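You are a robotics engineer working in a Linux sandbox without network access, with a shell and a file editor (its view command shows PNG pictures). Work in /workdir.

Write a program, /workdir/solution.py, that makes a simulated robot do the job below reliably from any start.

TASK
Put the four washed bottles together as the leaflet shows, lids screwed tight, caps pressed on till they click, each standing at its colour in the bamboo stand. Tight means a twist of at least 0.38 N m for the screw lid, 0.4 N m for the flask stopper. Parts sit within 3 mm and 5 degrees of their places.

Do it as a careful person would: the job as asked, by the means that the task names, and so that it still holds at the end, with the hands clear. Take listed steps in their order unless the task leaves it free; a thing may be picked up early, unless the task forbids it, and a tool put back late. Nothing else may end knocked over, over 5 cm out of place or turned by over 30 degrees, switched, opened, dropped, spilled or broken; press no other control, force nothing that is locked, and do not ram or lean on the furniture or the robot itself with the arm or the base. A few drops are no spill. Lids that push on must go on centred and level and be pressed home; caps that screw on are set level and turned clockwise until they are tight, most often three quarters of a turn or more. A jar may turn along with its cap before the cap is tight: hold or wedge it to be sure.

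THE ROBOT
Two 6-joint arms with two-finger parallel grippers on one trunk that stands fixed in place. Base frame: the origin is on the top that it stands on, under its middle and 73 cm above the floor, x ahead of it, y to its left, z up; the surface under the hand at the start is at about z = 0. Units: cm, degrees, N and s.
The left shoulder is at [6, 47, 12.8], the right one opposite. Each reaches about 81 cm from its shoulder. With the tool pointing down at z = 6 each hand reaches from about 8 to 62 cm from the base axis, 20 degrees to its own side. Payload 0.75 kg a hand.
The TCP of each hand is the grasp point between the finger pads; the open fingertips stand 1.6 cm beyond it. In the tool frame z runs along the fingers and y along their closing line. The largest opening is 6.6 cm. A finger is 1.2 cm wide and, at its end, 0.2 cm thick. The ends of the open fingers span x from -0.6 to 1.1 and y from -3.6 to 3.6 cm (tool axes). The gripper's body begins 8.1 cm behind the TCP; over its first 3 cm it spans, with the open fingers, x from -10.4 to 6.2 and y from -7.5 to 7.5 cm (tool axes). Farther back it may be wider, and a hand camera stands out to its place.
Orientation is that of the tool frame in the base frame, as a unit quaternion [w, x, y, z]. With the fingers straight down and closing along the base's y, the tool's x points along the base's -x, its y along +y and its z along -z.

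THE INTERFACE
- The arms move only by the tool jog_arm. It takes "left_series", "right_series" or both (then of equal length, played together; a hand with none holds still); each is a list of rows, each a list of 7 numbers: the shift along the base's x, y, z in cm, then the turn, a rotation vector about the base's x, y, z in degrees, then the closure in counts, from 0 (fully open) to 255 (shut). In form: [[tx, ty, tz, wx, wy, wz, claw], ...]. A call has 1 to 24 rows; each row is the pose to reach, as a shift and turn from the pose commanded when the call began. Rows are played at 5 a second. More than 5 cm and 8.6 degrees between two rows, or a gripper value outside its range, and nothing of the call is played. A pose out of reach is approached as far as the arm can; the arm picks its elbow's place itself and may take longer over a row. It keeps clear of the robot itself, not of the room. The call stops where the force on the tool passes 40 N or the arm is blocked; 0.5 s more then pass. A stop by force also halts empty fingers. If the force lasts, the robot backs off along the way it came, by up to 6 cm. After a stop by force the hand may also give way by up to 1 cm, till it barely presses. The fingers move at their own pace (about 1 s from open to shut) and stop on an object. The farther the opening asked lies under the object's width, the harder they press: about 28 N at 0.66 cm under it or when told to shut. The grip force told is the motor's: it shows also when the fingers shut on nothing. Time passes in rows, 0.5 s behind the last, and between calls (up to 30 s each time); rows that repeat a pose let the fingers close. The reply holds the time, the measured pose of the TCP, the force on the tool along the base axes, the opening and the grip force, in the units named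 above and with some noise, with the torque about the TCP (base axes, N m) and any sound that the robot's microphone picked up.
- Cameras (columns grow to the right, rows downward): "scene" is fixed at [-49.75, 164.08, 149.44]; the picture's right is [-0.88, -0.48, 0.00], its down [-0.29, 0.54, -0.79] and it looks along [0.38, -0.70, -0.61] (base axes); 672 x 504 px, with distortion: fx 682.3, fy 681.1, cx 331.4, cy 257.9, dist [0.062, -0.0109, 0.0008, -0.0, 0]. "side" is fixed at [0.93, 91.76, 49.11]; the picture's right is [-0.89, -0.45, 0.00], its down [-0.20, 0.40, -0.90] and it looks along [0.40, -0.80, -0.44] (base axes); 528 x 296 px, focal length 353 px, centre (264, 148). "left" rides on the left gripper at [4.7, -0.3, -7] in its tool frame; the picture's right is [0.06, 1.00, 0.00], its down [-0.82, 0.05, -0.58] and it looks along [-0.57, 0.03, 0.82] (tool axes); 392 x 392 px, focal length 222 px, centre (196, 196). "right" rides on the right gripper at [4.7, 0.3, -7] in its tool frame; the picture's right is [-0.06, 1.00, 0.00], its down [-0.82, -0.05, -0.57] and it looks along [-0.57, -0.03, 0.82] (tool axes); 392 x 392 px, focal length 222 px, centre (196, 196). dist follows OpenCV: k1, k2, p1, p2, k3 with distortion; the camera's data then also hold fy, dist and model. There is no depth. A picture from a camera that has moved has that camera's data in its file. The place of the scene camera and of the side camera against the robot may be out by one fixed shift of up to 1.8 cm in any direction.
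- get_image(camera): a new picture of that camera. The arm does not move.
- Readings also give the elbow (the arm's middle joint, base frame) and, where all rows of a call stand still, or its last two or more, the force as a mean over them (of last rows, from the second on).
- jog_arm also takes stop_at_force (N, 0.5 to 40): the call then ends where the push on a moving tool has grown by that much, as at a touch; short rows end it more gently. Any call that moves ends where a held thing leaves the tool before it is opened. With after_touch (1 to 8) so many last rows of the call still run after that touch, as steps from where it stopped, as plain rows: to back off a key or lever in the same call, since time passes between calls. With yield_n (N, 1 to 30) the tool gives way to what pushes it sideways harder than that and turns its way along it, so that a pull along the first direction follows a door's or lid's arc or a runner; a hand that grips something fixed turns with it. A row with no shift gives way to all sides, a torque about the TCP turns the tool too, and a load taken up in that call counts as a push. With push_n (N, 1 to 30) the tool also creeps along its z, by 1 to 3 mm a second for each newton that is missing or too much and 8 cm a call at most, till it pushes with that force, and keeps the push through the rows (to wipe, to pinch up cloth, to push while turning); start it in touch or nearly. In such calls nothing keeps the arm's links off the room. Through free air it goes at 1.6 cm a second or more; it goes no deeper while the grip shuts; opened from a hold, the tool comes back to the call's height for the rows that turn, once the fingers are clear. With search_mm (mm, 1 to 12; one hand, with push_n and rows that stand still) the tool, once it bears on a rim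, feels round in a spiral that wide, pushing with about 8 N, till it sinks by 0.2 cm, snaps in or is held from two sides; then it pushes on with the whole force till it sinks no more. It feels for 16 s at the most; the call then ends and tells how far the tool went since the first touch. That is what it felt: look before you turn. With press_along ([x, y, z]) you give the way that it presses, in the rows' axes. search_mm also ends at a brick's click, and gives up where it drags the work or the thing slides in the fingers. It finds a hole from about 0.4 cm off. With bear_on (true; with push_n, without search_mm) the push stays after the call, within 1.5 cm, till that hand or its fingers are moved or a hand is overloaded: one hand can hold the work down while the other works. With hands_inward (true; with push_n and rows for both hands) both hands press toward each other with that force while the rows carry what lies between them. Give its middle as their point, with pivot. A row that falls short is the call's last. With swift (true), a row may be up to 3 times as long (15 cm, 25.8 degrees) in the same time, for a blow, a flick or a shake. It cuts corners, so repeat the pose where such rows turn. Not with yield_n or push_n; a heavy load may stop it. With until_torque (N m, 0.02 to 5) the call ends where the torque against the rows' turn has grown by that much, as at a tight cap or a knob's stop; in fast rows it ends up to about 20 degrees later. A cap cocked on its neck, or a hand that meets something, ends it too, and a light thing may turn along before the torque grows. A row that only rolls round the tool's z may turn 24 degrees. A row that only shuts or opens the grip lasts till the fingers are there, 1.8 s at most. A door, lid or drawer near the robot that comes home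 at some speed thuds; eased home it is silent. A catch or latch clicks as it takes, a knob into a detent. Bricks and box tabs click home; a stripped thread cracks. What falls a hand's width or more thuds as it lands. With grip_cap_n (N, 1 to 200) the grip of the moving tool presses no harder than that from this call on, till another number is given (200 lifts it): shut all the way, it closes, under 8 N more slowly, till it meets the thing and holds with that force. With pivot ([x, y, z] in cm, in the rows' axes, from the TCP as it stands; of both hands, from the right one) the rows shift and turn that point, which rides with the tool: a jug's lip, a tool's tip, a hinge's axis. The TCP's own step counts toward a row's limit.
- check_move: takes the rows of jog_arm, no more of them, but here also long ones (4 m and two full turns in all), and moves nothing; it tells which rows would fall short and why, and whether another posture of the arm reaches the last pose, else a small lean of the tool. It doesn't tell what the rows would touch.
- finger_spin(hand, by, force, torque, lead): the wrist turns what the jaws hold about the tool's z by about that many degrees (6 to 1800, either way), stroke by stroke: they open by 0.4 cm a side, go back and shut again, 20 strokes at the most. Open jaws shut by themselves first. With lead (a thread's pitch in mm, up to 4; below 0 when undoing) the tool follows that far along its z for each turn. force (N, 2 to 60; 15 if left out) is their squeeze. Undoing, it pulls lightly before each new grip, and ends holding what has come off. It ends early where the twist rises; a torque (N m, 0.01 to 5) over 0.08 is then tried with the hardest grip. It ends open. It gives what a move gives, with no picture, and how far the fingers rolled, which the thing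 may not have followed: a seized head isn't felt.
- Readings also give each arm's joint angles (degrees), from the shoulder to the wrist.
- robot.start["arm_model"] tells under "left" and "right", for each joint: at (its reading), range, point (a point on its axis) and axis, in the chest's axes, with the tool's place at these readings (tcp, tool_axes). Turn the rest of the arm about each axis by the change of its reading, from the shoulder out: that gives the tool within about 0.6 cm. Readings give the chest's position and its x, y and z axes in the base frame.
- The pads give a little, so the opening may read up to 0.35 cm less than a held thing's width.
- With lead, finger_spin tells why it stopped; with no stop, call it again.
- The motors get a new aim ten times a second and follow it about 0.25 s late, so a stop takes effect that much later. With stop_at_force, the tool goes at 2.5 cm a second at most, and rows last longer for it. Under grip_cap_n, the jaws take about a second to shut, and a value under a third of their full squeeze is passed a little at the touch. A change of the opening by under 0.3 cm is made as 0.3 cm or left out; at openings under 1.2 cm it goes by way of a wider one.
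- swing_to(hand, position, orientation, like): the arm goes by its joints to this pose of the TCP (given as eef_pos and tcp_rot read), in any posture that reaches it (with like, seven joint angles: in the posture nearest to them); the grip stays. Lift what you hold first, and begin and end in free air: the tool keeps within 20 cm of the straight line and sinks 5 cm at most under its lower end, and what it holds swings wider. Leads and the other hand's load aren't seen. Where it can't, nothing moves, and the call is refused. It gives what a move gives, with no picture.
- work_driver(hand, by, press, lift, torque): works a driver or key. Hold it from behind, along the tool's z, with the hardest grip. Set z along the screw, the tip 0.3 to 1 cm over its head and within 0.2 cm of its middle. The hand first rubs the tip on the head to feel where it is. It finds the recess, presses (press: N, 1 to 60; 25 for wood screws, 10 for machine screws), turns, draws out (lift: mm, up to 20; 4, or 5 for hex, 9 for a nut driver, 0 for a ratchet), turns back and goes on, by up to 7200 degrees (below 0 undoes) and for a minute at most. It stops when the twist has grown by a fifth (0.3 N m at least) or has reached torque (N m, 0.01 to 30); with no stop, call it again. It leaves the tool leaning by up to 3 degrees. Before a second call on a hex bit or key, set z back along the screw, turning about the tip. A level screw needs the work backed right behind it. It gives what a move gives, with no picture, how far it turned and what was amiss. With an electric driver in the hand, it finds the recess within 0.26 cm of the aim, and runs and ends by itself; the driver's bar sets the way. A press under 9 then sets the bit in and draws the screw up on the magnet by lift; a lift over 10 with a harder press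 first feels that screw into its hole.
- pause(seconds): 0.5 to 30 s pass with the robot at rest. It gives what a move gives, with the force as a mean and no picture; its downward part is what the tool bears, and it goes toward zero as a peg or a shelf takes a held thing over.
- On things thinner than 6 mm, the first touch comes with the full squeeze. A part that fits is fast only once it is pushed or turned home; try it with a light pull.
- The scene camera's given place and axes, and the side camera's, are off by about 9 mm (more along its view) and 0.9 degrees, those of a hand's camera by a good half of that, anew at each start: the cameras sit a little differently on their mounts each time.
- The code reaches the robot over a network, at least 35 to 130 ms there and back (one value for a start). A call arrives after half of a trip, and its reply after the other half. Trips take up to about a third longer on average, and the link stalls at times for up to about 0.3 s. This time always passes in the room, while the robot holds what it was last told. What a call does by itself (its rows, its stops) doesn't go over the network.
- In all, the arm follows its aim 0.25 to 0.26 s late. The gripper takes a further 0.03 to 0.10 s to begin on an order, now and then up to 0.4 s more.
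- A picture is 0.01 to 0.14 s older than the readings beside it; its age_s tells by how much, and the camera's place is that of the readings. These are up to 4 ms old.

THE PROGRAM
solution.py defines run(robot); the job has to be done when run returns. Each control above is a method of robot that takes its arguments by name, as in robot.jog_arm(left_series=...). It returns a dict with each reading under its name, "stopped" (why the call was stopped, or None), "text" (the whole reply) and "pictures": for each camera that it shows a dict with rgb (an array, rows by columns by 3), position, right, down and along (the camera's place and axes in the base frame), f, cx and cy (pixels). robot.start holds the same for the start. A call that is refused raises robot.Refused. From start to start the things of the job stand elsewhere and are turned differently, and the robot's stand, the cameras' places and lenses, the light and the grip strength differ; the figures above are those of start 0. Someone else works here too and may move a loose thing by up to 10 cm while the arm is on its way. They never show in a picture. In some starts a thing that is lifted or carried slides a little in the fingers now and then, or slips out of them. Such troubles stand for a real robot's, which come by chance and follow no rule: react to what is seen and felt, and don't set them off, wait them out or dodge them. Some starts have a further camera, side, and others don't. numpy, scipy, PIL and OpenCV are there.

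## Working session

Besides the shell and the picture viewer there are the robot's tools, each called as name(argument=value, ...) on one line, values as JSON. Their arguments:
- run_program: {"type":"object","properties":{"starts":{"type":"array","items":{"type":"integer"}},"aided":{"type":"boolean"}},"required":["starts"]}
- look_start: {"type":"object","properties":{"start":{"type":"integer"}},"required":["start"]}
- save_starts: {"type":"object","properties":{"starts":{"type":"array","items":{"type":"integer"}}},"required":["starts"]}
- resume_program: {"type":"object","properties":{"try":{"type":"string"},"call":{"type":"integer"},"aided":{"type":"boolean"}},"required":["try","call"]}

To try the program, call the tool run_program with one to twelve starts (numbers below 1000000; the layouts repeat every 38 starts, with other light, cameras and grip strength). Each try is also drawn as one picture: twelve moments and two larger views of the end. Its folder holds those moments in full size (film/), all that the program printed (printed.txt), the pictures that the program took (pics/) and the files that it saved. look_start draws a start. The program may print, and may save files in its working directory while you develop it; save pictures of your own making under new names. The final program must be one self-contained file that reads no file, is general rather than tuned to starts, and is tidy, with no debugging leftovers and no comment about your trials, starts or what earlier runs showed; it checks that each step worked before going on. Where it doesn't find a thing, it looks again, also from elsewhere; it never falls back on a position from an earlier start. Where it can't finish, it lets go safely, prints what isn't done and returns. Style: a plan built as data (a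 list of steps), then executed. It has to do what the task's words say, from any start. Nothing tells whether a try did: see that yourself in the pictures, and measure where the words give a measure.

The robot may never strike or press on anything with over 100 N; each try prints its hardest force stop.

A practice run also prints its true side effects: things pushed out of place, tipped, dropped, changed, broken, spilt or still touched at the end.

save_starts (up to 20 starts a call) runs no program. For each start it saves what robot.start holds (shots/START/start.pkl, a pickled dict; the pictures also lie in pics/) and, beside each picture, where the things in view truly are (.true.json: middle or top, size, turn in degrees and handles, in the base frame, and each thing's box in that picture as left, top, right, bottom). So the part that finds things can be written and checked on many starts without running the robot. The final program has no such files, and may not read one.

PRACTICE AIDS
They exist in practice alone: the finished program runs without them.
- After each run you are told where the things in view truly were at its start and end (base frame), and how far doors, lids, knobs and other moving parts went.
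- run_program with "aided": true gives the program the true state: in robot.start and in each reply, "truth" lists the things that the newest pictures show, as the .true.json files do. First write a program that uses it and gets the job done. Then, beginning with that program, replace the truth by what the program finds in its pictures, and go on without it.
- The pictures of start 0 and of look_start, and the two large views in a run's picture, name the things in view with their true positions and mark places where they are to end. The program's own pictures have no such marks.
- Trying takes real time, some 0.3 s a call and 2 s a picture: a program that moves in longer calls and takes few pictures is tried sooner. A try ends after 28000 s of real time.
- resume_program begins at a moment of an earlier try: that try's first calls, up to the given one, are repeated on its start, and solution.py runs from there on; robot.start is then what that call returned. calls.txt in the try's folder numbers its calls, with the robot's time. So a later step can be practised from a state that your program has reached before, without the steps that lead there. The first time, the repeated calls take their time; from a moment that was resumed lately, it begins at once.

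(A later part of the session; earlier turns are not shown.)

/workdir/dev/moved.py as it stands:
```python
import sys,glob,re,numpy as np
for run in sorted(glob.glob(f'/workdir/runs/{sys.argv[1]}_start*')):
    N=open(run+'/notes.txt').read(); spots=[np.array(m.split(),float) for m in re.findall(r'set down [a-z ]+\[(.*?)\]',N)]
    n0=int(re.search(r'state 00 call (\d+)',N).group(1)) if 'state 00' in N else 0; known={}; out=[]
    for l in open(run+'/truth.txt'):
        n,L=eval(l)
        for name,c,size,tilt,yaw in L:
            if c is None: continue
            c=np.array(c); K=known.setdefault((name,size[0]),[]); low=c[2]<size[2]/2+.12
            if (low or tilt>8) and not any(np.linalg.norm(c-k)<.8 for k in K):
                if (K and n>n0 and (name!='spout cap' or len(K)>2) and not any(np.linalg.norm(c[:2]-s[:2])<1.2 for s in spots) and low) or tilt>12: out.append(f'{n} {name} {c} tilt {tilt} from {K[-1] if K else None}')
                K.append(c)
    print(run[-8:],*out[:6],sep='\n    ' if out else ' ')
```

run_program(starts=[0,1,2,3,4,5,6,8,9,10], aided=true)

```text
start 0: the program ran to its end; ended at 1149 s after 847 calls; force stops 0; side effects: none; picture: runs/032_start0/film.png
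truly, at the start (base frame, cm): bamboo bottle stand middle [42.9, 5.3, 1.7], turned 83.0 degrees; infuser bottle middle [47.3, 30.8, 8.0], turned -159.0 degrees; fruit basket middle [21.5, -33.9, 4.9], turned 70.0 degrees; pip sieve middle [29.1, 12.2, 1.3], turned 6.0 degrees; mixer bottle middle [46.7, -32.9, 7.5], turned -81.0 degrees; wire mixing ball middle [23.7, 1.7, 1.8], turned -16.0 degrees; strainer middle [9.5, -20.5, 1.3], turned -157.0 degrees; tea flask middle [53.7, 40.6, 8.3], turned -115.0 degrees; tea basket middle [52.0, 50.9, 3.6], turned -179.0 degrees; filter bottle middle [69.4, -23.3, 8.5], turned 56.0 degrees; filter holder middle [42.2, 45.3, 4.1], turned -38.0 degrees; carbon filter middle [45.1, -42.2, 2.6], turned 30.0 degrees; screw lid middle [33.1, -33.7, 2.3], turned 72.0 degrees; spout cap middle [28.5, 28.2, 1.0], turned -81.0 degrees; screw lid middle [38.4, 30.8, 2.2], turned 118.0 degrees; spout cap middle [29.3, -4.3, 1.0], turned 77.0 degrees
truly, at the end (base frame, cm): bamboo bottle stand middle [42.9, 5.3, 1.7], turned 83.0 degrees; infuser bottle middle [40.9, -8.1, 8.8], turned 20.0 degrees; pip sieve middle [32.2, -14.5, 1.3], turned -24.0 degrees; mixer bottle middle [42.1, 0.8, 8.3], turned -136.0 degrees; wire mixing ball middle [42.7, 0.8, 3.1], turned -1.0 degrees; strainer middle [42.1, 0.9, 15.7], turned 85.0 degrees; tea flask middle [43.1, 9.8, 9.1], turned 149.0 degrees; tea basket middle [43.2, 9.8, 14.9], turned 65.0 degrees; filter bottle middle [44.2, 18.8, 9.3], turned 107.0 degrees; filter holder middle [44.2, 18.8, 14.9], turned -122.0 degrees; carbon filter middle [44.3, 18.7, 18.0], turned 84.0 degrees; screw lid middle [40.9, -8.1, 17.8], turned -138.0 degrees; spout cap middle [40.9, -8.1, 19.6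], turned -100.0 degrees; screw lid middle [42.1, 0.8, 16.7], turned -91.0 degrees; spout cap middle [42.1, 0.8, 18.4], turned 89.0 degrees; flask cup middle [43.1, 9.8, 17.7], turned 127.0 degrees
Trouble: the mixer bottle slipped out of the fingers.
ALL DONE 847 1149 cpu 43

start 1: the program ran to its end; ended at 1901 s after 1724 calls; force stops 0; side effects: none; picture: runs/032_start1/film.png
truly, at the start (base frame, cm): bamboo bottle stand middle [39.6, 17.2, 1.7], turned -91.0 degrees; infuser bottle middle [40.5, 44.5, 8.0], turned 59.0 degrees; fruit basket middle [21.4, -32.3, 4.9], turned 63.0 degrees; pip sieve middle [28.8, 18.2, 1.3], turned -147.0 degrees; mixer bottle middle [41.8, -21.2, 7.5], turned -119.0 degrees; wire mixing ball middle [27.3, 30.9, 1.8], turned -50.0 degrees; strainer middle [10.4, -8.8, 1.3], turned 143.0 degrees; tea flask middle [56.1, 43.2, 8.3], turned -11.0 degrees; tea basket middle [20.6, 18.9, 3.6], turned 139.0 degrees; filter bottle middle [58.1, -13.5, 8.5], turned 45.0 degrees; filter holder middle [31.3, 41.0, 4.1], turned 179.0 degrees; carbon filter middle [30.0, -5.7, 2.6], turned -32.0 degrees; screw lid middle [29.9, -13.9, 2.3], turned -102.0 degrees; spout cap middle [13.0, 35.7, 1.0], turned -50.0 degrees; screw lid middle [31.0, 50.6, 2.2], turned -60.0 degrees; spout cap middle [29.2, 6.4, 1.0], turned -18.0 degrees
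truly, at the end (base frame, cm): bamboo bottle stand middle [39.6, 17.2, 1.7], turned -91.0 degrees; infuser bottle middle [40.1, 30.6, 8.8], turned -19.0 degrees; fruit basket middle [40.1, 30.6, 13.1], turned 76.0 degrees; pip sieve middle [40.1, 30.6, 18.3], turned 174.0 degrees; mixer bottle middle [40.0, 21.8, 8.3], turned -110.0 degrees; wire mixing ball middle [39.6, 22.4, 3.0], turned 130.0 degrees; strainer middle [40.0, 21.7, 15.7], turned -169.0 degrees; tea flask middle [39.9, 12.7, 9.1], turned -135.0 degrees; tea basket middle [39.9, 12.6, 14.9], turned 70.0 degrees; filter bottle middle [39.9, 3.6, 9.3], turned -19.0 degrees; filter holder middle [39.8, 3.7, 14.9], turned 49.0 degrees; carbon filter middle [39.8, 3.8, 18.0], turned -109.0 degrees; screw lid middle [40.1, 30.6, 17.8], turned 149.0 degrees; spout cap middle [13.0, 35.7, 1.0], turned -50.0 degrees; screw lid middle [40.0, 21.8, 16.7], turned 111.0 degrees; spout cap middle [40.0, 21.8, 18.4], turned 20.0 degrees
Trouble: the green cap could not be taken.
Trouble: the green cap could not be taken.
Trouble: the green cap could not be taken.
Trouble: the green cap could not be taken.
Trouble: the green cap could not be taken.
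Trouble: the green cap could not be taken.
1721  {step.part}")
<run_path>.Trouble: gave up on the green cap

start 2: the program ran to its end; ended at 1427 s after 1009 calls; force stops 0; side effects: none; picture: runs/032_start2/film.png
truly, at the start (base frame, cm): bamboo bottle stand middle [37.2, 3.9, 1.7], turned -94.0 degrees; infuser bottle middle [67.8, 33.7, 8.0], turned -96.0 degrees; fruit basket middle [59.9, -28.4, 4.9], turned 108.0 degrees; pip sieve middle [25.5, 11.2, 1.3], turned 95.0 degrees; mixer bottle middle [42.1, -36.3, 7.5], turned -22.0 degrees; wire mixing ball middle [20.8, 18.7, 1.8], turned 79.0 degrees; strainer middle [29.5, -34.8, 1.3], turned 176.0 degrees; tea flask middle [20.1, 38.6, 8.3], turned -157.0 degrees; tea basket middle [47.2, 29.3, 3.6], turned -90.0 degrees; filter bottle middle [40.5, -24.2, 8.5], turned -94.0 degrees; filter holder middle [57.4, 33.9, 4.1], turned 173.0 degrees; carbon filter middle [48.2, -16.1, 2.6], turned 34.0 degrees; screw lid middle [31.5, -22.2, 2.3], turned 77.0 degrees; spout cap middle [27.8, 22.3, 1.0], turned -107.0 degrees; screw lid middle [32.8, 33.2, 2.2], turned -87.0 degrees; spout cap middle [20.6, 2.1, 1.0], turned 46.0 degrees
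truly, at the end (base frame, cm): bamboo bottle stand middle [37.1, 3.9, 1.7], turned -94.0 degrees; infuser bottle middle [38.4, 17.3, 8.8], turned -141.0 degrees; fruit basket middle [38.4, 17.3, 13.2], turned 150.0 degrees; pip sieve middle [38.5, 17.2, 18.3], turned 64.0 degrees; mixer bottle middle [37.7, 8.4, 8.3], turned -47.0 degrees; wire mixing ball middle [37.6, 9.1, 3.0], turned -103.0 degrees; strainer middle [37.7, 8.3, 15.7], turned 144.0 degrees; tea flask middle [37.1, -0.6, 9.1], turned 66.0 degrees; tea basket middle [37.1, -0.6, 14.9], turned 124.0 degrees; filter bottle middle [36.3, -9.6, 9.3], turned -113.0 degrees; filter holder middle [36.4, -9.7, 14.9], turned 90.0 degrees; carbon filter middle [36.5, -9.7, 18.0], turned 21.0 degrees; screw lid middle [38.4, 17.3, 17.8], turned 26.0 degrees; spout cap middle [38.4, 17.3, 19.6], turned -70.0 degrees; screw lid middle [37.7, 8.4, 16.7], turned 102.0 degrees; spout cap middle [37.7, 8.4, 18.4], turned 67.0 degrees
The wire ball was not heard to land.
ALL DONE 1009 1427 cpu 45

start 3: the program ran to its end; ended at 1107 s after 801 calls; force stops 0; side effects: none; picture: runs/032_start3/film.png
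truly, at the start (base frame, cm): bamboo bottle stand middle [36.9, 5.4, 1.7], turned 86.0 degrees; infuser bottle middle [52.0, 33.8, 8.0], turned 2.0 degrees; fruit basket middle [24.9, 8.4, 4.9], turned -18.0 degrees; pip sieve middle [7.6, 24.6, 1.3], turned -79.0 degrees; mixer bottle middle [50.1, -35.8, 7.5], turned 65.0 degrees; wire mixing ball middle [17.7, 13.9, 1.8], turned -157.0 degrees; strainer middle [34.4, -31.3, 1.3], turned -88.0 degrees; tea flask middle [22.4, 60.2, 8.3], turned -37.0 degrees; tea basket middle [28.5, 39.9, 3.6], turned 18.0 degrees; filter bottle middle [44.8, -19.7, 8.5], turned -96.0 degrees; filter holder middle [61.8, 41.2, 4.1], turned 105.0 degrees; carbon filter middle [36.9, -21.7, 2.6], turned -49.0 degrees; screw lid middle [15.7, -9.6, 2.3], turned -108.0 degrees; spout cap middle [19.7, 24.7, 1.0], turned -73.0 degrees; screw lid middle [41.0, 33.7, 2.2], turned -150.0 degrees; spout cap middle [27.3, 1.3, 1.0], turned 116.0 degrees
truly, at the end (base frame, cm): bamboo bottle stand middle [36.9, 5.4, 1.7], turned 86.0 degrees; infuser bottle middle [35.8, -8.1, 8.8], turned -89.0 degrees; fruit basket middle [35.8, -8.1, 13.2], turned -81.0 degrees; pip sieve middle [35.8, -8.0, 18.3], turned -98.0 degrees; mixer bottle middle [36.4, 1.0, 8.3], turned -120.0 degrees; wire mixing ball middle [36.3, 0.8, 3.0], turned 3.0 degrees; strainer middle [36.4, 1.0, 15.7], turned 72.0 degrees; tea flask middle [36.9, 9.8, 9.1], turned 131.0 degrees; tea basket middle [36.9, 9.8, 14.9], turned -117.0 degrees; filter bottle middle [37.5, 18.8, 9.3], turned -91.0 degrees; filter holder middle [37.5, 18.9, 14.9], turned 4.0 degrees; carbon filter middle [37.5, 18.8, 18.0], turned -48.0 degrees; screw lid middle [35.8, -8.1,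 17.8], turned 88.0 degrees; spout cap middle [35.8, -8.1, 19.6], turned -76.0 degrees; screw lid middle [36.4, 1.0, 16.7], turned -149.0 degrees; spout cap middle [36.4, 1.0, 18.4], turned 65.0 degrees
ALL DONE 801 1107 cpu 41

start 4: the program ran to its end; ended at 1154 s after 840 calls; force stops 0; side effects: none; picture: runs/032_start4/film.png
truly, at the start (base frame, cm): bamboo bottle stand middle [38.5, 2.8, 1.7], turned -91.0 degrees; infuser bottle middle [39.3, 38.3, 8.0], turned -176.0 degrees; fruit basket middle [39.7, -47.7, 4.9], turned 3.0 degrees; pip sieve middle [23.0, 1.7, 1.3], turned 57.0 degrees; mixer bottle middle [51.4, -37.9, 7.5], turned -154.0 degrees; wire mixing ball middle [45.8, 25.4, 1.8], turned -23.0 degrees; strainer middle [11.2, -10.5, 1.3], turned -9.0 degrees; tea flask middle [19.0, 26.1, 8.3], turned 72.0 degrees; tea basket middle [58.0, 38.8, 3.6], turned -149.0 degrees; filter bottle middle [40.2, -23.8, 8.5], turned 133.0 degrees; filter holder middle [49.0, 15.2, 4.1], turned 114.0 degrees; carbon filter middle [40.0, -33.6, 2.6], turned 180.0 degrees; screw lid middle [30.6, -27.0, 2.3], turned -105.0 degrees; spout cap middle [32.1, 32.8, 1.0], turned -108.0 degrees; screw lid middle [20.3, 35.2, 2.2], turned -120.0 degrees; spout cap middle [25.1, -6.2, 1.0], turned -70.0 degrees
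truly, at the end (base frame, cm): bamboo bottle stand middle [38.6, 2.8, 1.7], turned -91.0 degrees; infuser bottle middle [39.1, 16.2, 8.8], turned 111.0 degrees; pip sieve middle [39.2, 16.2, 18.3], turned 47.0 degrees; mixer bottle middle [39.1, 7.3, 8.3], turned 114.0 degrees; wire mixing ball middle [38.5, 7.4, 3.0], turned 98.0 degrees; strainer middle [39.1, 7.3, 15.7], turned -131.0 degrees; tea flask middle [38.9, -1.8, 9.1], turned 22.0 degrees; tea basket middle [38.9, -1.7, 14.9], turned 96.0 degrees; filter bottle middle [38.7, -10.8, 9.3], turned 109.0 degrees; filter holder middle [38.7, -10.8, 14.9], turned -32.0 degrees; carbon filter middle [38.8, -10.8, 18.0], turned 168.0 degrees; screw lid middle [39.1, 16.2, 17.8], turned -177.0 degrees; spout cap middle [39.1, 16.2, 19.6], turned -120.0 degrees; screw lid middle [39.1, 7.3, 16.7], turned 6.0 degrees; spout cap middle [39.1, 7.3, 18.4], turned -50.0 degrees; flask stopper middle [38.9, -1.8, 17.4], turned -55.0 degrees
ALL DONE 840 1154 cpu 42

start 5: the program ran to its end; ended at 1132 s after 860 calls; force stops 0; side effects: none; picture: runs/032_start5/film.png
truly, at the start (base frame, cm): bamboo bottle stand middle [35.0, 4.2, 1.7], turned -94.0 degrees; infuser bottle middle [48.3, 30.8, 8.0], turned -109.0 degrees; fruit basket middle [36.2, -41.4, 4.9], turned 174.0 degrees; pip sieve middle [22.8, 8.5, 1.3], turned 51.0 degrees; mixer bottle middle [53.7, -37.5, 7.5], turned 148.0 degrees; wire mixing ball middle [47.7, 20.1, 1.8], turned -133.0 degrees; strainer middle [33.0, -34.2, 1.3], turned 8.0 degrees; tea flask middle [39.5, 40.0, 8.3], turned 124.0 degrees; tea basket middle [52.3, 41.3, 3.6], turned -90.0 degrees; filter bottle middle [61.1, -23.6, 8.5],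 turned -170.0 degrees; filter holder middle [10.9, 22.4, 4.1], turned -167.0 degrees; carbon filter middle [34.7, -22.5, 2.6], turned -53.0 degrees; screw lid middle [43.0, -29.5, 2.3], turned -116.0 degrees; spout cap middle [13.9, 12.8, 1.0], turned -30.0 degrees; screw lid middle [27.6, 35.7, 2.2], turned -18.0 degrees; spout cap middle [13.8, 0.9, 1.0], turned 64.0 degrees
truly, at the end (base frame, cm): bamboo bottle stand middle [35.0, 4.2, 1.7], turned -94.0 degrees; infuser bottle middle [36.2, 17.6, 8.8], turned 156.0 degrees; fruit basket middle [36.2, 17.6, 13.2], turned -170.0 degrees; mixer bottle middle [35.5, 8.7, 8.3], turned 133.0 degrees; strainer middle [35.5, 8.6, 15.7], turned -27.0 degrees; tea flask middle [35.1, -0.4, 9.1], turned 179.0 degrees; tea basket middle [35.2, -0.3, 14.9], turned -40.0 degrees; filter bottle middle [34.5, -9.4, 9.3], turned -180.0 degrees; filter holder middle [34.5, -9.4, 14.9], turned 118.0 degrees; carbon filter middle [34.5, -9.4, 18.0], turned -84.0 degrees; screw lid middle [36.2, 17.6, 17.8], turned 144.0 degrees; spout cap middle [36.2, 17.6, 19.6], turned 2.0 degrees; screw lid middle [35.5, 8.7, 16.7], turned 169.0 degrees; spout cap middle [35.5, 8.7, 18.4], turned 109.0 degrees; flask stopper middle [35.1, -0.4, 17.4], turned -34.0 degrees; flask cup middle [35.1, -0.4, 17.7], turned -37.0 degrees
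Trouble: the tea flask slipped out of the fingers.
ALL DONE 860 1132 cpu 42

start 6: the program ran to its end; ended at 1345 s after 1020 calls; force stops 0; side effects: none; picture: runs/032_start6/film.png
truly, at the start (base frame, cm): bamboo bottle stand middle [42.8, 15.3, 1.7], turned -95.0 degrees; infuser bottle middle [49.9, 44.3, 8.0], turned -77.0 degrees; fruit basket middle [16.9, -18.8, 4.9], turned 23.0 degrees; pip sieve middle [25.3, 8.4, 1.3], turned 97.0 degrees; mixer bottle middle [41.7, -26.4, 7.5], turned 93.0 degrees; wire mixing ball middle [15.6, 19.3, 1.8], turned 131.0 degrees; strainer middle [57.7, -21.1, 1.3], turned -77.0 degrees; tea flask middle [45.4, 55.4, 8.3], turned -145.0 degrees; tea basket middle [66.0, 41.4, 3.6], turned -163.0 degrees; filter bottle middle [49.2, -14.3, 8.5], turned -30.0 degrees; filter holder middle [33.2, 45.8, 4.1], turned -51.0 degrees; carbon filter middle [31.9, -26.6, 2.6], turned -6.0 degrees; screw lid middle [33.5, -18.7, 2.3], turned -14.0 degrees; spout cap middle [23.9, 22.2, 1.0], turned -97.0 degrees; screw lid middle [22.8, 40.1, 2.2], turned -130.0 degrees; spout cap middle [28.0, -1.5, 1.0], turned -108.0 degrees
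truly, at the end (base frame, cm): bamboo bottle stand middle [42.4, 15.2, 1.7], turned -96.0 degrees; infuser bottle middle [44.2, 28.4, 8.8], turned 88.0 degrees; fruit basket middle [44.1, 28.4, 13.2], turned -96.0 degrees; pip sieve middle [44.1, 28.4, 18.3], turned -39.0 degrees; mixer bottle middle [43.1, 19.6, 8.3], turned 107.0 degrees; wire mixing ball middle [42.7, 19.7, 3.0], turned 143.0 degrees; strainer middle [43.2, 19.6, 15.7], turned -46.0 degrees; tea flask middle [42.2, 10.7, 9.1], turned 84.0 degrees; tea basket middle [42.2, 10.7, 14.9], turned 141.0 degrees; filter bottle middle [41.1, 1.7, 9.3], turned 151.0 degrees; filter holder middle [41.2, 1.7, 14.9], turned 57.0 degrees; carbon filter middle [41.2, 1.8, 18.0], turned 164.0 degrees; screw lid middle [44.2, 28.4, 17.8], turned 123.0 degrees; spout cap middle [44.2, 28.4, 19.6], turned -69.0 degrees; screw lid middle [43.1, 19.6, 16.7], turned 66.0 degrees; spout cap middle [43.1, 19.6, 18.4], turned -80.0 degrees
Trouble: the left arm was stopped: stopped in row 7 (left hand): the held thing left the tool; the commanded pose is now the measured one.
ALL DONE 1020 1345 cpu 46

start 8: the program ran to its end; ended at 1081 s after 772 calls; force stops 0; side effects: none; picture: runs/032_start8/film.png
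truly, at the start (base frame, cm): bamboo bottle stand middle [42.3, 15.6, 1.7], turned -97.0 degrees; infuser bottle middle [46.6, 39.3, 8.0], turned -11.0 degrees; fruit basket middle [19.0, -9.8, 4.9], turned -173.0 degrees; pip sieve middle [37.5, 39.3, 1.3], turned 79.0 degrees; mixer bottle middle [44.9, -22.7, 7.5], turned 84.0 degrees; wire mixing ball middle [15.6, 25.7, 1.8], turned 167.0 degrees; strainer middle [41.7, -9.8, 1.3], turned 51.0 degrees; tea flask middle [49.4, 67.3, 8.3], turned 168.0 degrees; tea basket middle [41.5, 60.7, 3.6], turned 63.0 degrees; filter bottle middle [54.8, -15.4, 8.5], turned 119.0 degrees; filter holder middle [70.5, 42.8, 4.1], turned -140.0 degrees; carbon filter middle [10.6, -14.0, 2.6], turned -149.0 degrees; screw lid middle [35.9, -22.4, 2.3], turned -158.0 degrees; spout cap middle [29.6, 37.4, 1.0], turned -60.0 degrees; screw lid middle [32.4, 47.5, 2.2], turned 50.0 degrees; spout cap middle [26.7, 7.7, 1.0], turned -127.0 degrees
truly, at the end (base frame, cm): bamboo bottle stand middle [42.3, 15.5, 1.7], turned -97.0 degrees; infuser bottle middle [44.2, 28.8, 8.8], turned -73.0 degrees; fruit basket middle [44.3, 28.8, 13.2], turned -171.0 degrees; pip sieve middle [44.3, 28.8, 18.3], turned 4.0 degrees; mixer bottle middle [43.2, 20.1, 8.3], turned 88.0 degrees; wire mixing ball middle [42.6, 20.4, 3.0], turned 56.0 degrees; strainer middle [43.2, 20.1, 15.7], turned 62.0 degrees; tea flask middle [42.2, 11.0, 9.1], turned 42.0 degrees; tea basket middle [42.2, 11.0, 14.9], turned -60.0 degrees; filter bottle middle [41.1, 2.1, 9.3], turned 64.0 degrees; filter holder middle [41.1, 2.0, 14.9], turned 134.0 degrees; screw lid middle [44.2, 28.8, 17.8], turned 127.0 degrees; spout cap middle [44.2, 28.8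, 19.6], turned -69.0 degrees; screw lid middle [43.2, 20.1, 16.7], turned -141.0 degrees; spout cap middle [43.2, 20.1, 18.4], turned -102.0 degrees; flask stopper middle [42.2, 11.0, 17.4], turned -2.0 degrees
ALL DONE 772 1081 cpu 41

start 9: the program ran to its end; ended at 722 s after 560 calls; force stops 4, the hardest at 40 N; side effects: none; picture: runs/032_start9/film.png
truly, at the start (base frame, cm): bamboo bottle stand middle [41.2, 11.0, 1.7], turned -97.0 degrees; infuser bottle middle [51.5, 50.2, 8.0], turned 120.0 degrees; fruit basket middle [28.6, 6.9, 4.9], turned -118.0 degrees; pip sieve middle [18.0, 6.7, 1.3], turned -54.0 degrees; mixer bottle middle [52.8, -23.4, 7.5], turned 21.0 degrees; wire mixing ball middle [18.2, 26.5, 1.8], turned 0.0 degrees; strainer middle [36.3, -22.8, 1.3], turned -150.0 degrees; tea flask middle [67.4, 54.7, 8.3], turned 152.0 degrees; tea basket middle [24.7, 21.8, 3.6], turned -157.0 degrees; filter bottle middle [53.8, -9.1, 8.5], turned 99.0 degrees; filter holder middle [69.3, 43.4, 4.1], turned 74.0 degrees; carbon filter middle [51.4, -33.6, 2.6], turned -68.0 degrees; screw lid middle [43.9, -13.2, 2.3], turned 4.0 degrees; spout cap middle [31.3, 38.3, 1.0], turned -79.0 degrees; screw lid middle [42.0, 36.9, 2.2], turned -116.0 degrees; spout cap middle [36.4, -11.6, 1.0], turned -64.0 degrees
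truly, at the end (base frame, cm): bamboo bottle stand middle [41.2, 11.0, 1.7], turned -97.0 degrees; infuser bottle middle [43.1, 24.5, 8.8], turned 86.0 degrees; fruit basket middle [28.6, 6.9, 4.9], turned -118.0 degrees; pip sieve middle [18.0, 6.7, 1.3], turned -54.0 degrees; mixer bottle middle [41.9, 15.6, 8.3], turned 96.0 degrees; wire mixing ball middle [18.2, 26.5, 1.8], turned 0.0 degrees; strainer middle [36.3, -22.8, 1.3], turned -150.0 degrees; tea flask middle [41.0, 6.5, 9.1], turned 96.0 degrees; tea basket middle [24.7, 21.8, 3.6], turned -157.0 degrees; filter bottle middle [56.5, -17.9, 2.7], turned 17.0 degrees; filter holder middle [69.3, 43.4, 4.1], turned 74.0 degrees; carbon filter middle [51.4, -33.6, 2.6], turned -68.0 degrees; screw lid middle [43.9, -13.2, 2.3], turned 4.0 degrees; spout cap middle [31.3, 38.3, 1.0], turned -79.0 degrees; screw lid middle [42.0, 36.9, 2.2], turned -116.0 degrees; spout cap middle [36.4, -11.6, 1.0], turned -64.0 degrees
Trouble: the filter bottle slipped out of the fingers.
Trouble: the filter bottle was not found.
Trouble: the filter bottle was not found.
Trouble: the filter bottle was not found.
Trouble: the filter bottle was not found.
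Trouble: the filter bottle was not found.
557 ep.part}")
<run_path>.Trouble: gave up on the filter bottle

start 10: the program ran to its end; ended at 1148 s after 853 calls; force stops 1, the hardest at 40 N; side effects: none; picture: runs/032_start10/film.png
truly, at the start (base frame, cm): bamboo bottle stand middle [39.5, 15.0, 1.7], turned -90.0 degrees; infuser bottle middle [47.9, 41.8, 8.0], turned -113.0 degrees; fruit basket middle [23.6, -0.9, 4.9], turned 72.0 degrees; pip sieve middle [44.6, -12.4, 1.3], turned 65.0 degrees; mixer bottle middle [64.0, -17.6, 7.5], turned -59.0 degrees; wire mixing ball middle [28.0, 29.8, 1.8], turned 21.0 degrees; strainer middle [27.8, -37.6, 1.3], turned -84.0 degrees; tea flask middle [50.4, 59.4, 8.3], turned -4.0 degrees; tea basket middle [23.5, 18.2, 3.6], turned -19.0 degrees; filter bottle middle [48.8, -4.7, 8.5], turned -99.0 degrees; filter holder middle [42.0, 59.2, 4.1], turned -29.0 degrees; carbon filter middle [51.2, -24.9, 2.6], turned 86.0 degrees; screw lid middle [31.4, -17.0, 2.3], turned -79.0 degrees; spout cap middle [14.6, 25.3, 1.0], turned -132.0 degrees; screw lid middle [40.6, 50.4, 2.2], turned -2.0 degrees; spout cap middle [30.7, 7.5, 1.0], turned 180.0 degrees
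truly, at the end (base frame, cm): bamboo bottle stand middle [39.5, 15.0, 1.7], turned -90.0 degrees; infuser bottle middle [40.0, 28.4, 8.8], turned 162.0 degrees; fruit basket middle [40.0, 28.5, 13.2], turned 48.0 degrees; pip sieve middle [40.1, 28.5, 18.3], turned 73.0 degrees; mixer bottle middle [39.8, 19.5, 8.3], turned -67.0 degrees; wire mixing ball middle [39.9, 19.4, 3.1], turned -24.0 degrees; strainer middle [39.8, 19.5, 15.7], turned -84.0 degrees; tea flask middle [39.7, 10.4, 9.1], turned 161.0 degrees; tea basket middle [39.7, 10.5, 14.9], turned -143.0 degrees; filter bottle middle [39.8, 1.5, 9.3], turned 155.0 degrees; filter holder middle [39.8, 1.5, 14.9], turned 141.0 degrees; screw lid middle [40.0, 28.4, 17.8], turned 162.0 degrees; spout cap middle [40.0, 28.4, 19.6], turned -132.0 degrees; screw lid middle [39.8, 19.5, 16.7], turned 138.0 degrees; spout cap middle [39.8, 19.5, 18.4], turned -176.0 degrees; flask stopper middle [39.7, 10.4, 17.4], turned 143.0 degrees
Trouble: the left arm was stopped: stopped in row 4 (left hand): the force on the tool passed its limit at 40 N (the readings are from after the stop); the commanded pose is now the measured one.
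ALL DONE 853 1148 cpu 43
```

```bash
cd /workdir; echo "--- 0"; sed -n '/STEP pip sieve/,/STEP yellow lid/p' runs/032_start0/notes.txt | cut -c1-135; for s in 0 1 5 6 9 10; do echo "--- $s"; grep -B3 -A1 "   ! .*stopped" runs/032_start$s/notes.txt | cut -c1-135 | head -12;  grep "stopped" runs/032_start$s/log.txt | cut -c1-150 | head -5; done; python3 dev/moved.py 032 | grep -v "wire mix"
```

```text
--- 0
 340  432.2 STEP pip sieve
 340  432.2 plan pip sieve 2.31 right 24.00 None
 343  436.1 measure pip sieve [-0.02 0.11 -0.14] 0.59 92.94 0.88 | true [0.46 -0.03 0.19] tilt 0 yaw 6.0
 346  438.6 measure pip sieve [-0.00 -0.03 0.08] 0.48 74.30 0.78 | true [0.47 -0.01 0.11] tilt 0 yaw 6.0
 347  440.0 gripped pip sieve 1.05 1.20 [-0.10 -0.05 -0.08]
 349  441.4 held pip sieve [-0.00 0.00 -0.03] [0.00 0.20 -0.00] 0.80 | true [0.44 -0.02 0.11] tilt 0 yaw 8.0
 351  444.8 held pip sieve [0.01 0.00 -0.03] [0.00 0.09 -0.00] 0.82 | true [0.42 0.05 0.03] tilt 0 yaw -12.0
 351  444.8 measure fruit basket [-0.04 0.24 0.05] 0.60 59.44 0.81 | true [0.47 0.17 0.00] tilt 0 yaw 61.0
 354  446.7 held pip sieve [0.01 -0.00 -0.01] [0.00 0.17 -0.00] 0.83 | true [0.45 -0.03 0.07] tilt 0 yaw -12.0
 354  446.7 measure fruit basket [-0.04 0.04 -0.02] 0.57 50.68 0.77 | true [0.50 0.13 0.02] tilt 0 yaw 61.0
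 356  449.2 lower pip sieve [0.13 -0.09 -0.00] [3.20 2.10 1.90]
 359  451.9 measure fruit basket [0.46 0.51 -0.08] 0.15 5.31 0.25 | true [0.04 -0.48 0.10] tilt 0 yaw 61.0
 359  451.9 inspect pip sieve [0.03 -0.11 -0.01] 0.87 0.61 66.99 0.82 | true [0.46 0.13 0.03] tilt 0 yaw -12.0
== state 11 call 359 cpu 26
 359  451.9 STEP yellow lid
--- 0
  82  113.6 measure mixer bottle [-0.01 -0.01 0.06] 0.40 117.94 0.67 | true [0.49 0.09 -0.06] tilt 0 yaw -81.0
  83  115.5 gripped mixer bottle 4.85 5.00 [-0.03 0.07 -0.11]
  85  116.9 held mixer bottle [0.00 -0.01 -0.06] [0.01 0.04 -0.01] 0.61 | true [0.44 0.14 -0.07] tilt 0 yaw -82.0
   ! 86 stopped in row 7 (right hand): the held thing left the tool; the comma 
  86  119.8 TROUBLE the mixer bottle slipped out of the fingers
86 t119.8 jog_arm right rows 16 {} p [40.37, -18.95, 26.5] F [0.0, -0.9, -1.9] T [0.15, -0.1, -0.02] w 0.0 stopped in row 7 (right hand): the held thi
--- 1
--- 5
 105  138.8 measure tea flask [0.03 -0.06 -0.11] 0.54 117.61 0.75 | true [-0.01 -0.15 0.16] tilt 0 yaw 124.0
 113  145.1 measure tea flask [-0.03 0.02 0.07] 0.50 125.44 0.66 | true [0.02 -0.17 0.08] tilt 0 yaw 124.0
 114  146.9 gripped tea flask 4.14 4.20 [0.00 0.02 0.04]
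   ! 115 stopped in row 4 (left hand): the held thing left the tool; the comman 
 115  148.9 TROUBLE the tea flask slipped out of the fingers
115 t148.9 jog_arm left rows 4 {} p [39.41, 40.01, 20.1] F [-1.4, 0.7, -1.0] T [0.0, -0.11, 0.02] w 0.0 stopped in row 4 (left hand): the held thing l
--- 6
 838 1107.1 measure green lid [-0.01 -0.01 -0.16] 0.43 96.16 0.71 | true [0.27 -0.34 -0.02] tilt 0 yaw 70.0
 842 1117.0 run down green lid left 0.23 160 0.19 [-0.31 -0.18 -0.16]
 847 1124.3 measure green lid [0.03 -0.12 -0.18] 0.51 105.46 0.79 | true [0.23 -0.21 0.06] tilt 0 yaw -90.0
   ! 853 stopped in row 7 (left hand): the held thing left the tool; the comman 
 853 1133.0 TROUBLE the left arm was stopped: stopped in row 7 (left hand): the held thing left the tool; the commanded pose is now the
853 t1133.0 jog_arm left rows 7 {'push_n': 12, 'press_along': [0.0, 0.0, -1.0]} p [42.02, 28.7, 16.58] F [-0.4, 1.0, 0.2] T [-0.06, -0.02, -0.01] w 3.
--- 9
 143  191.5 measure filter bottle [-0.01 0.01 -0.01] 0.43 80.89 0.64 | true [-0.41 0.41 0.01] tilt 0 yaw 99.0
 146  194.1 measure filter bottle [0.02 0.00 0.04] 0.36 92.12 0.54 | true [-0.43 0.41 -0.02] tilt 0 yaw 99.0
 147  196.0 gripped filter bottle 4.48 4.60 [-0.08 0.04 -0.18]
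   ! 148 stopped in row 4 (right hand): the held thing left the tool; the comma 
 148  198.1 TROUBLE the filter bottle slipped out of the fingers
--
 217  295.5 search filter bottle [50.85 -10.23 0.00] 0.05
 237  320.8 search filter bottle [54.01 -20.80 0.00] 0.04
 237  320.8 TROUBLE the filter bottle was not found
   ! 239 stopped in row 4 (right hand): the force on the tool passed its limit  
 246  333.5 measure stand [0.02 0.05 0.01] 0.74 111.14 0.96 | true [-0.54 0.28 -0.01] tilt 0 yaw -97.0
--
148 t198.1 jog_arm right rows 4 {} p [53.54, -9.35, 20.32] F [-3.2, -2.7, -2.8] T [0.09, -0.09, 0.03] w 0.0 stopped in row 4 (right hand): the held th
239 t324.2 jog_arm right rows 4 {} p [19.03, -56.18, 35.91] F [0.0, 0.8, 0.0] T [-0.04, 0.07, -0.03] w 6.59 stopped in row 4 (right hand): the force o
323 t428.3 jog_arm right rows 4 {} p [18.88, -56.37, 37.7] F [1.7, 0.6, 3.4] T [-0.1, 0.11, 0.04] w 6.59 stopped in row 3 (right hand): the force on t
400 t526.2 jog_arm right rows 4 {} p [18.9, -56.23, 37.2] F [1.0, 0.2, 1.5] T [-0.07, 0.04, 0.05] w 6.59 stopped in row 4 (right hand): the force on t
480 t626.1 jog_arm right rows 4 {} p [18.96, -56.35, 37.43] F [1.8, 1.4, 3.4] T [-0.07, 0.11, 0.1] w 6.59 stopped in row 4 (right hand): the force on 
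--- 10
 804 1089.5 press green cap 14 [0.21 -0.09 -1.37] [-0.40 1.00 17.80]
 805 1090.9 press green cap 19 [0.14 -0.08 -1.87] [3.50 -1.50 21.60]
 806 1092.3 press green cap 24 [0.16 -0.08 -1.89] [-1.30 1.40 27.00]
   ! 807 stopped in row 4 (left hand): the force on the tool passed its limit a 
 807 1093.9 TROUBLE the left arm was stopped: stopped in row 4 (left hand): the force on the tool passed its limit at 40 N (the reading
807 t1093.9 jog_arm left rows 4 {'push_n': 29, 'press_along': [0.0, 0.0, -1.0]} p [39.97, 28.25, 20.49] F [-1.2, 1.4, 4.3] T [-0.01, 0.05, -0.02] w 2.
2_start0
    91 mixer bottle [ 44.2 -24.9   7.5] tilt 0 from [ 46.7 -32.9   7.5]
    605 infuser bottle [39.4 -7.3  9.2] tilt 15 from [47.3 30.8  8. ]
    605 fruit basket [38.4 -6.8 13.4] tilt 15 from [ 21.5 -33.9   4.9]
    605 pip sieve [ 32.2 -14.5   1.3] tilt 0 from [29.1 12.2  1.3]
2_start1
_start10
2_start2
    364 carbon filter [ 50.3 -16.9   2.6] tilt 0 from [ 48.2 -16.1   2.6]
    367 carbon filter [ 56.  -19.2   2.6] tilt 0 from [ 50.3 -16.9   2.6]
2_start3
    490 screw lid [42.9 38.9  2.2] tilt 0 from [41.  33.7  2.2]
2_start4
2_start5
2_start6
2_start8
2_start9
    154 filter bottle [ 56.5 -17.9   2.7] tilt 90 from [53.8 -9.1  8.5]
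```

```bash
cd /workdir; ls; wc -l src/*.py; ls runs | tail -5; cat dev/mk.sh; cat /tmp/e_main.py
```

```text
dev
pics
runs
shots
solution.py
src
start0
view
    21 src/00_head.py
   170 src/10_kin.py
   206 src/20_things.py
   397 src/30_see.py
   127 src/35_find.py
   130 src/40_arm.py
   214 src/50_plan.py
   230 src/60_eyes.py
   198 src/70_hands.py
   399 src/80_job.py
  2092 total
032_start4
032_start5
032_start6
032_start8
032_start9
cd /workdir; cat src/*.py dev/wrap.py /tmp/e.py > solution.py; python3 -m pyflakes solution.py 2>/dev/null | head; python3 -c "import ast;ast.parse(open('solution.py').read())"
def run(robot): dev_run(robot)
```

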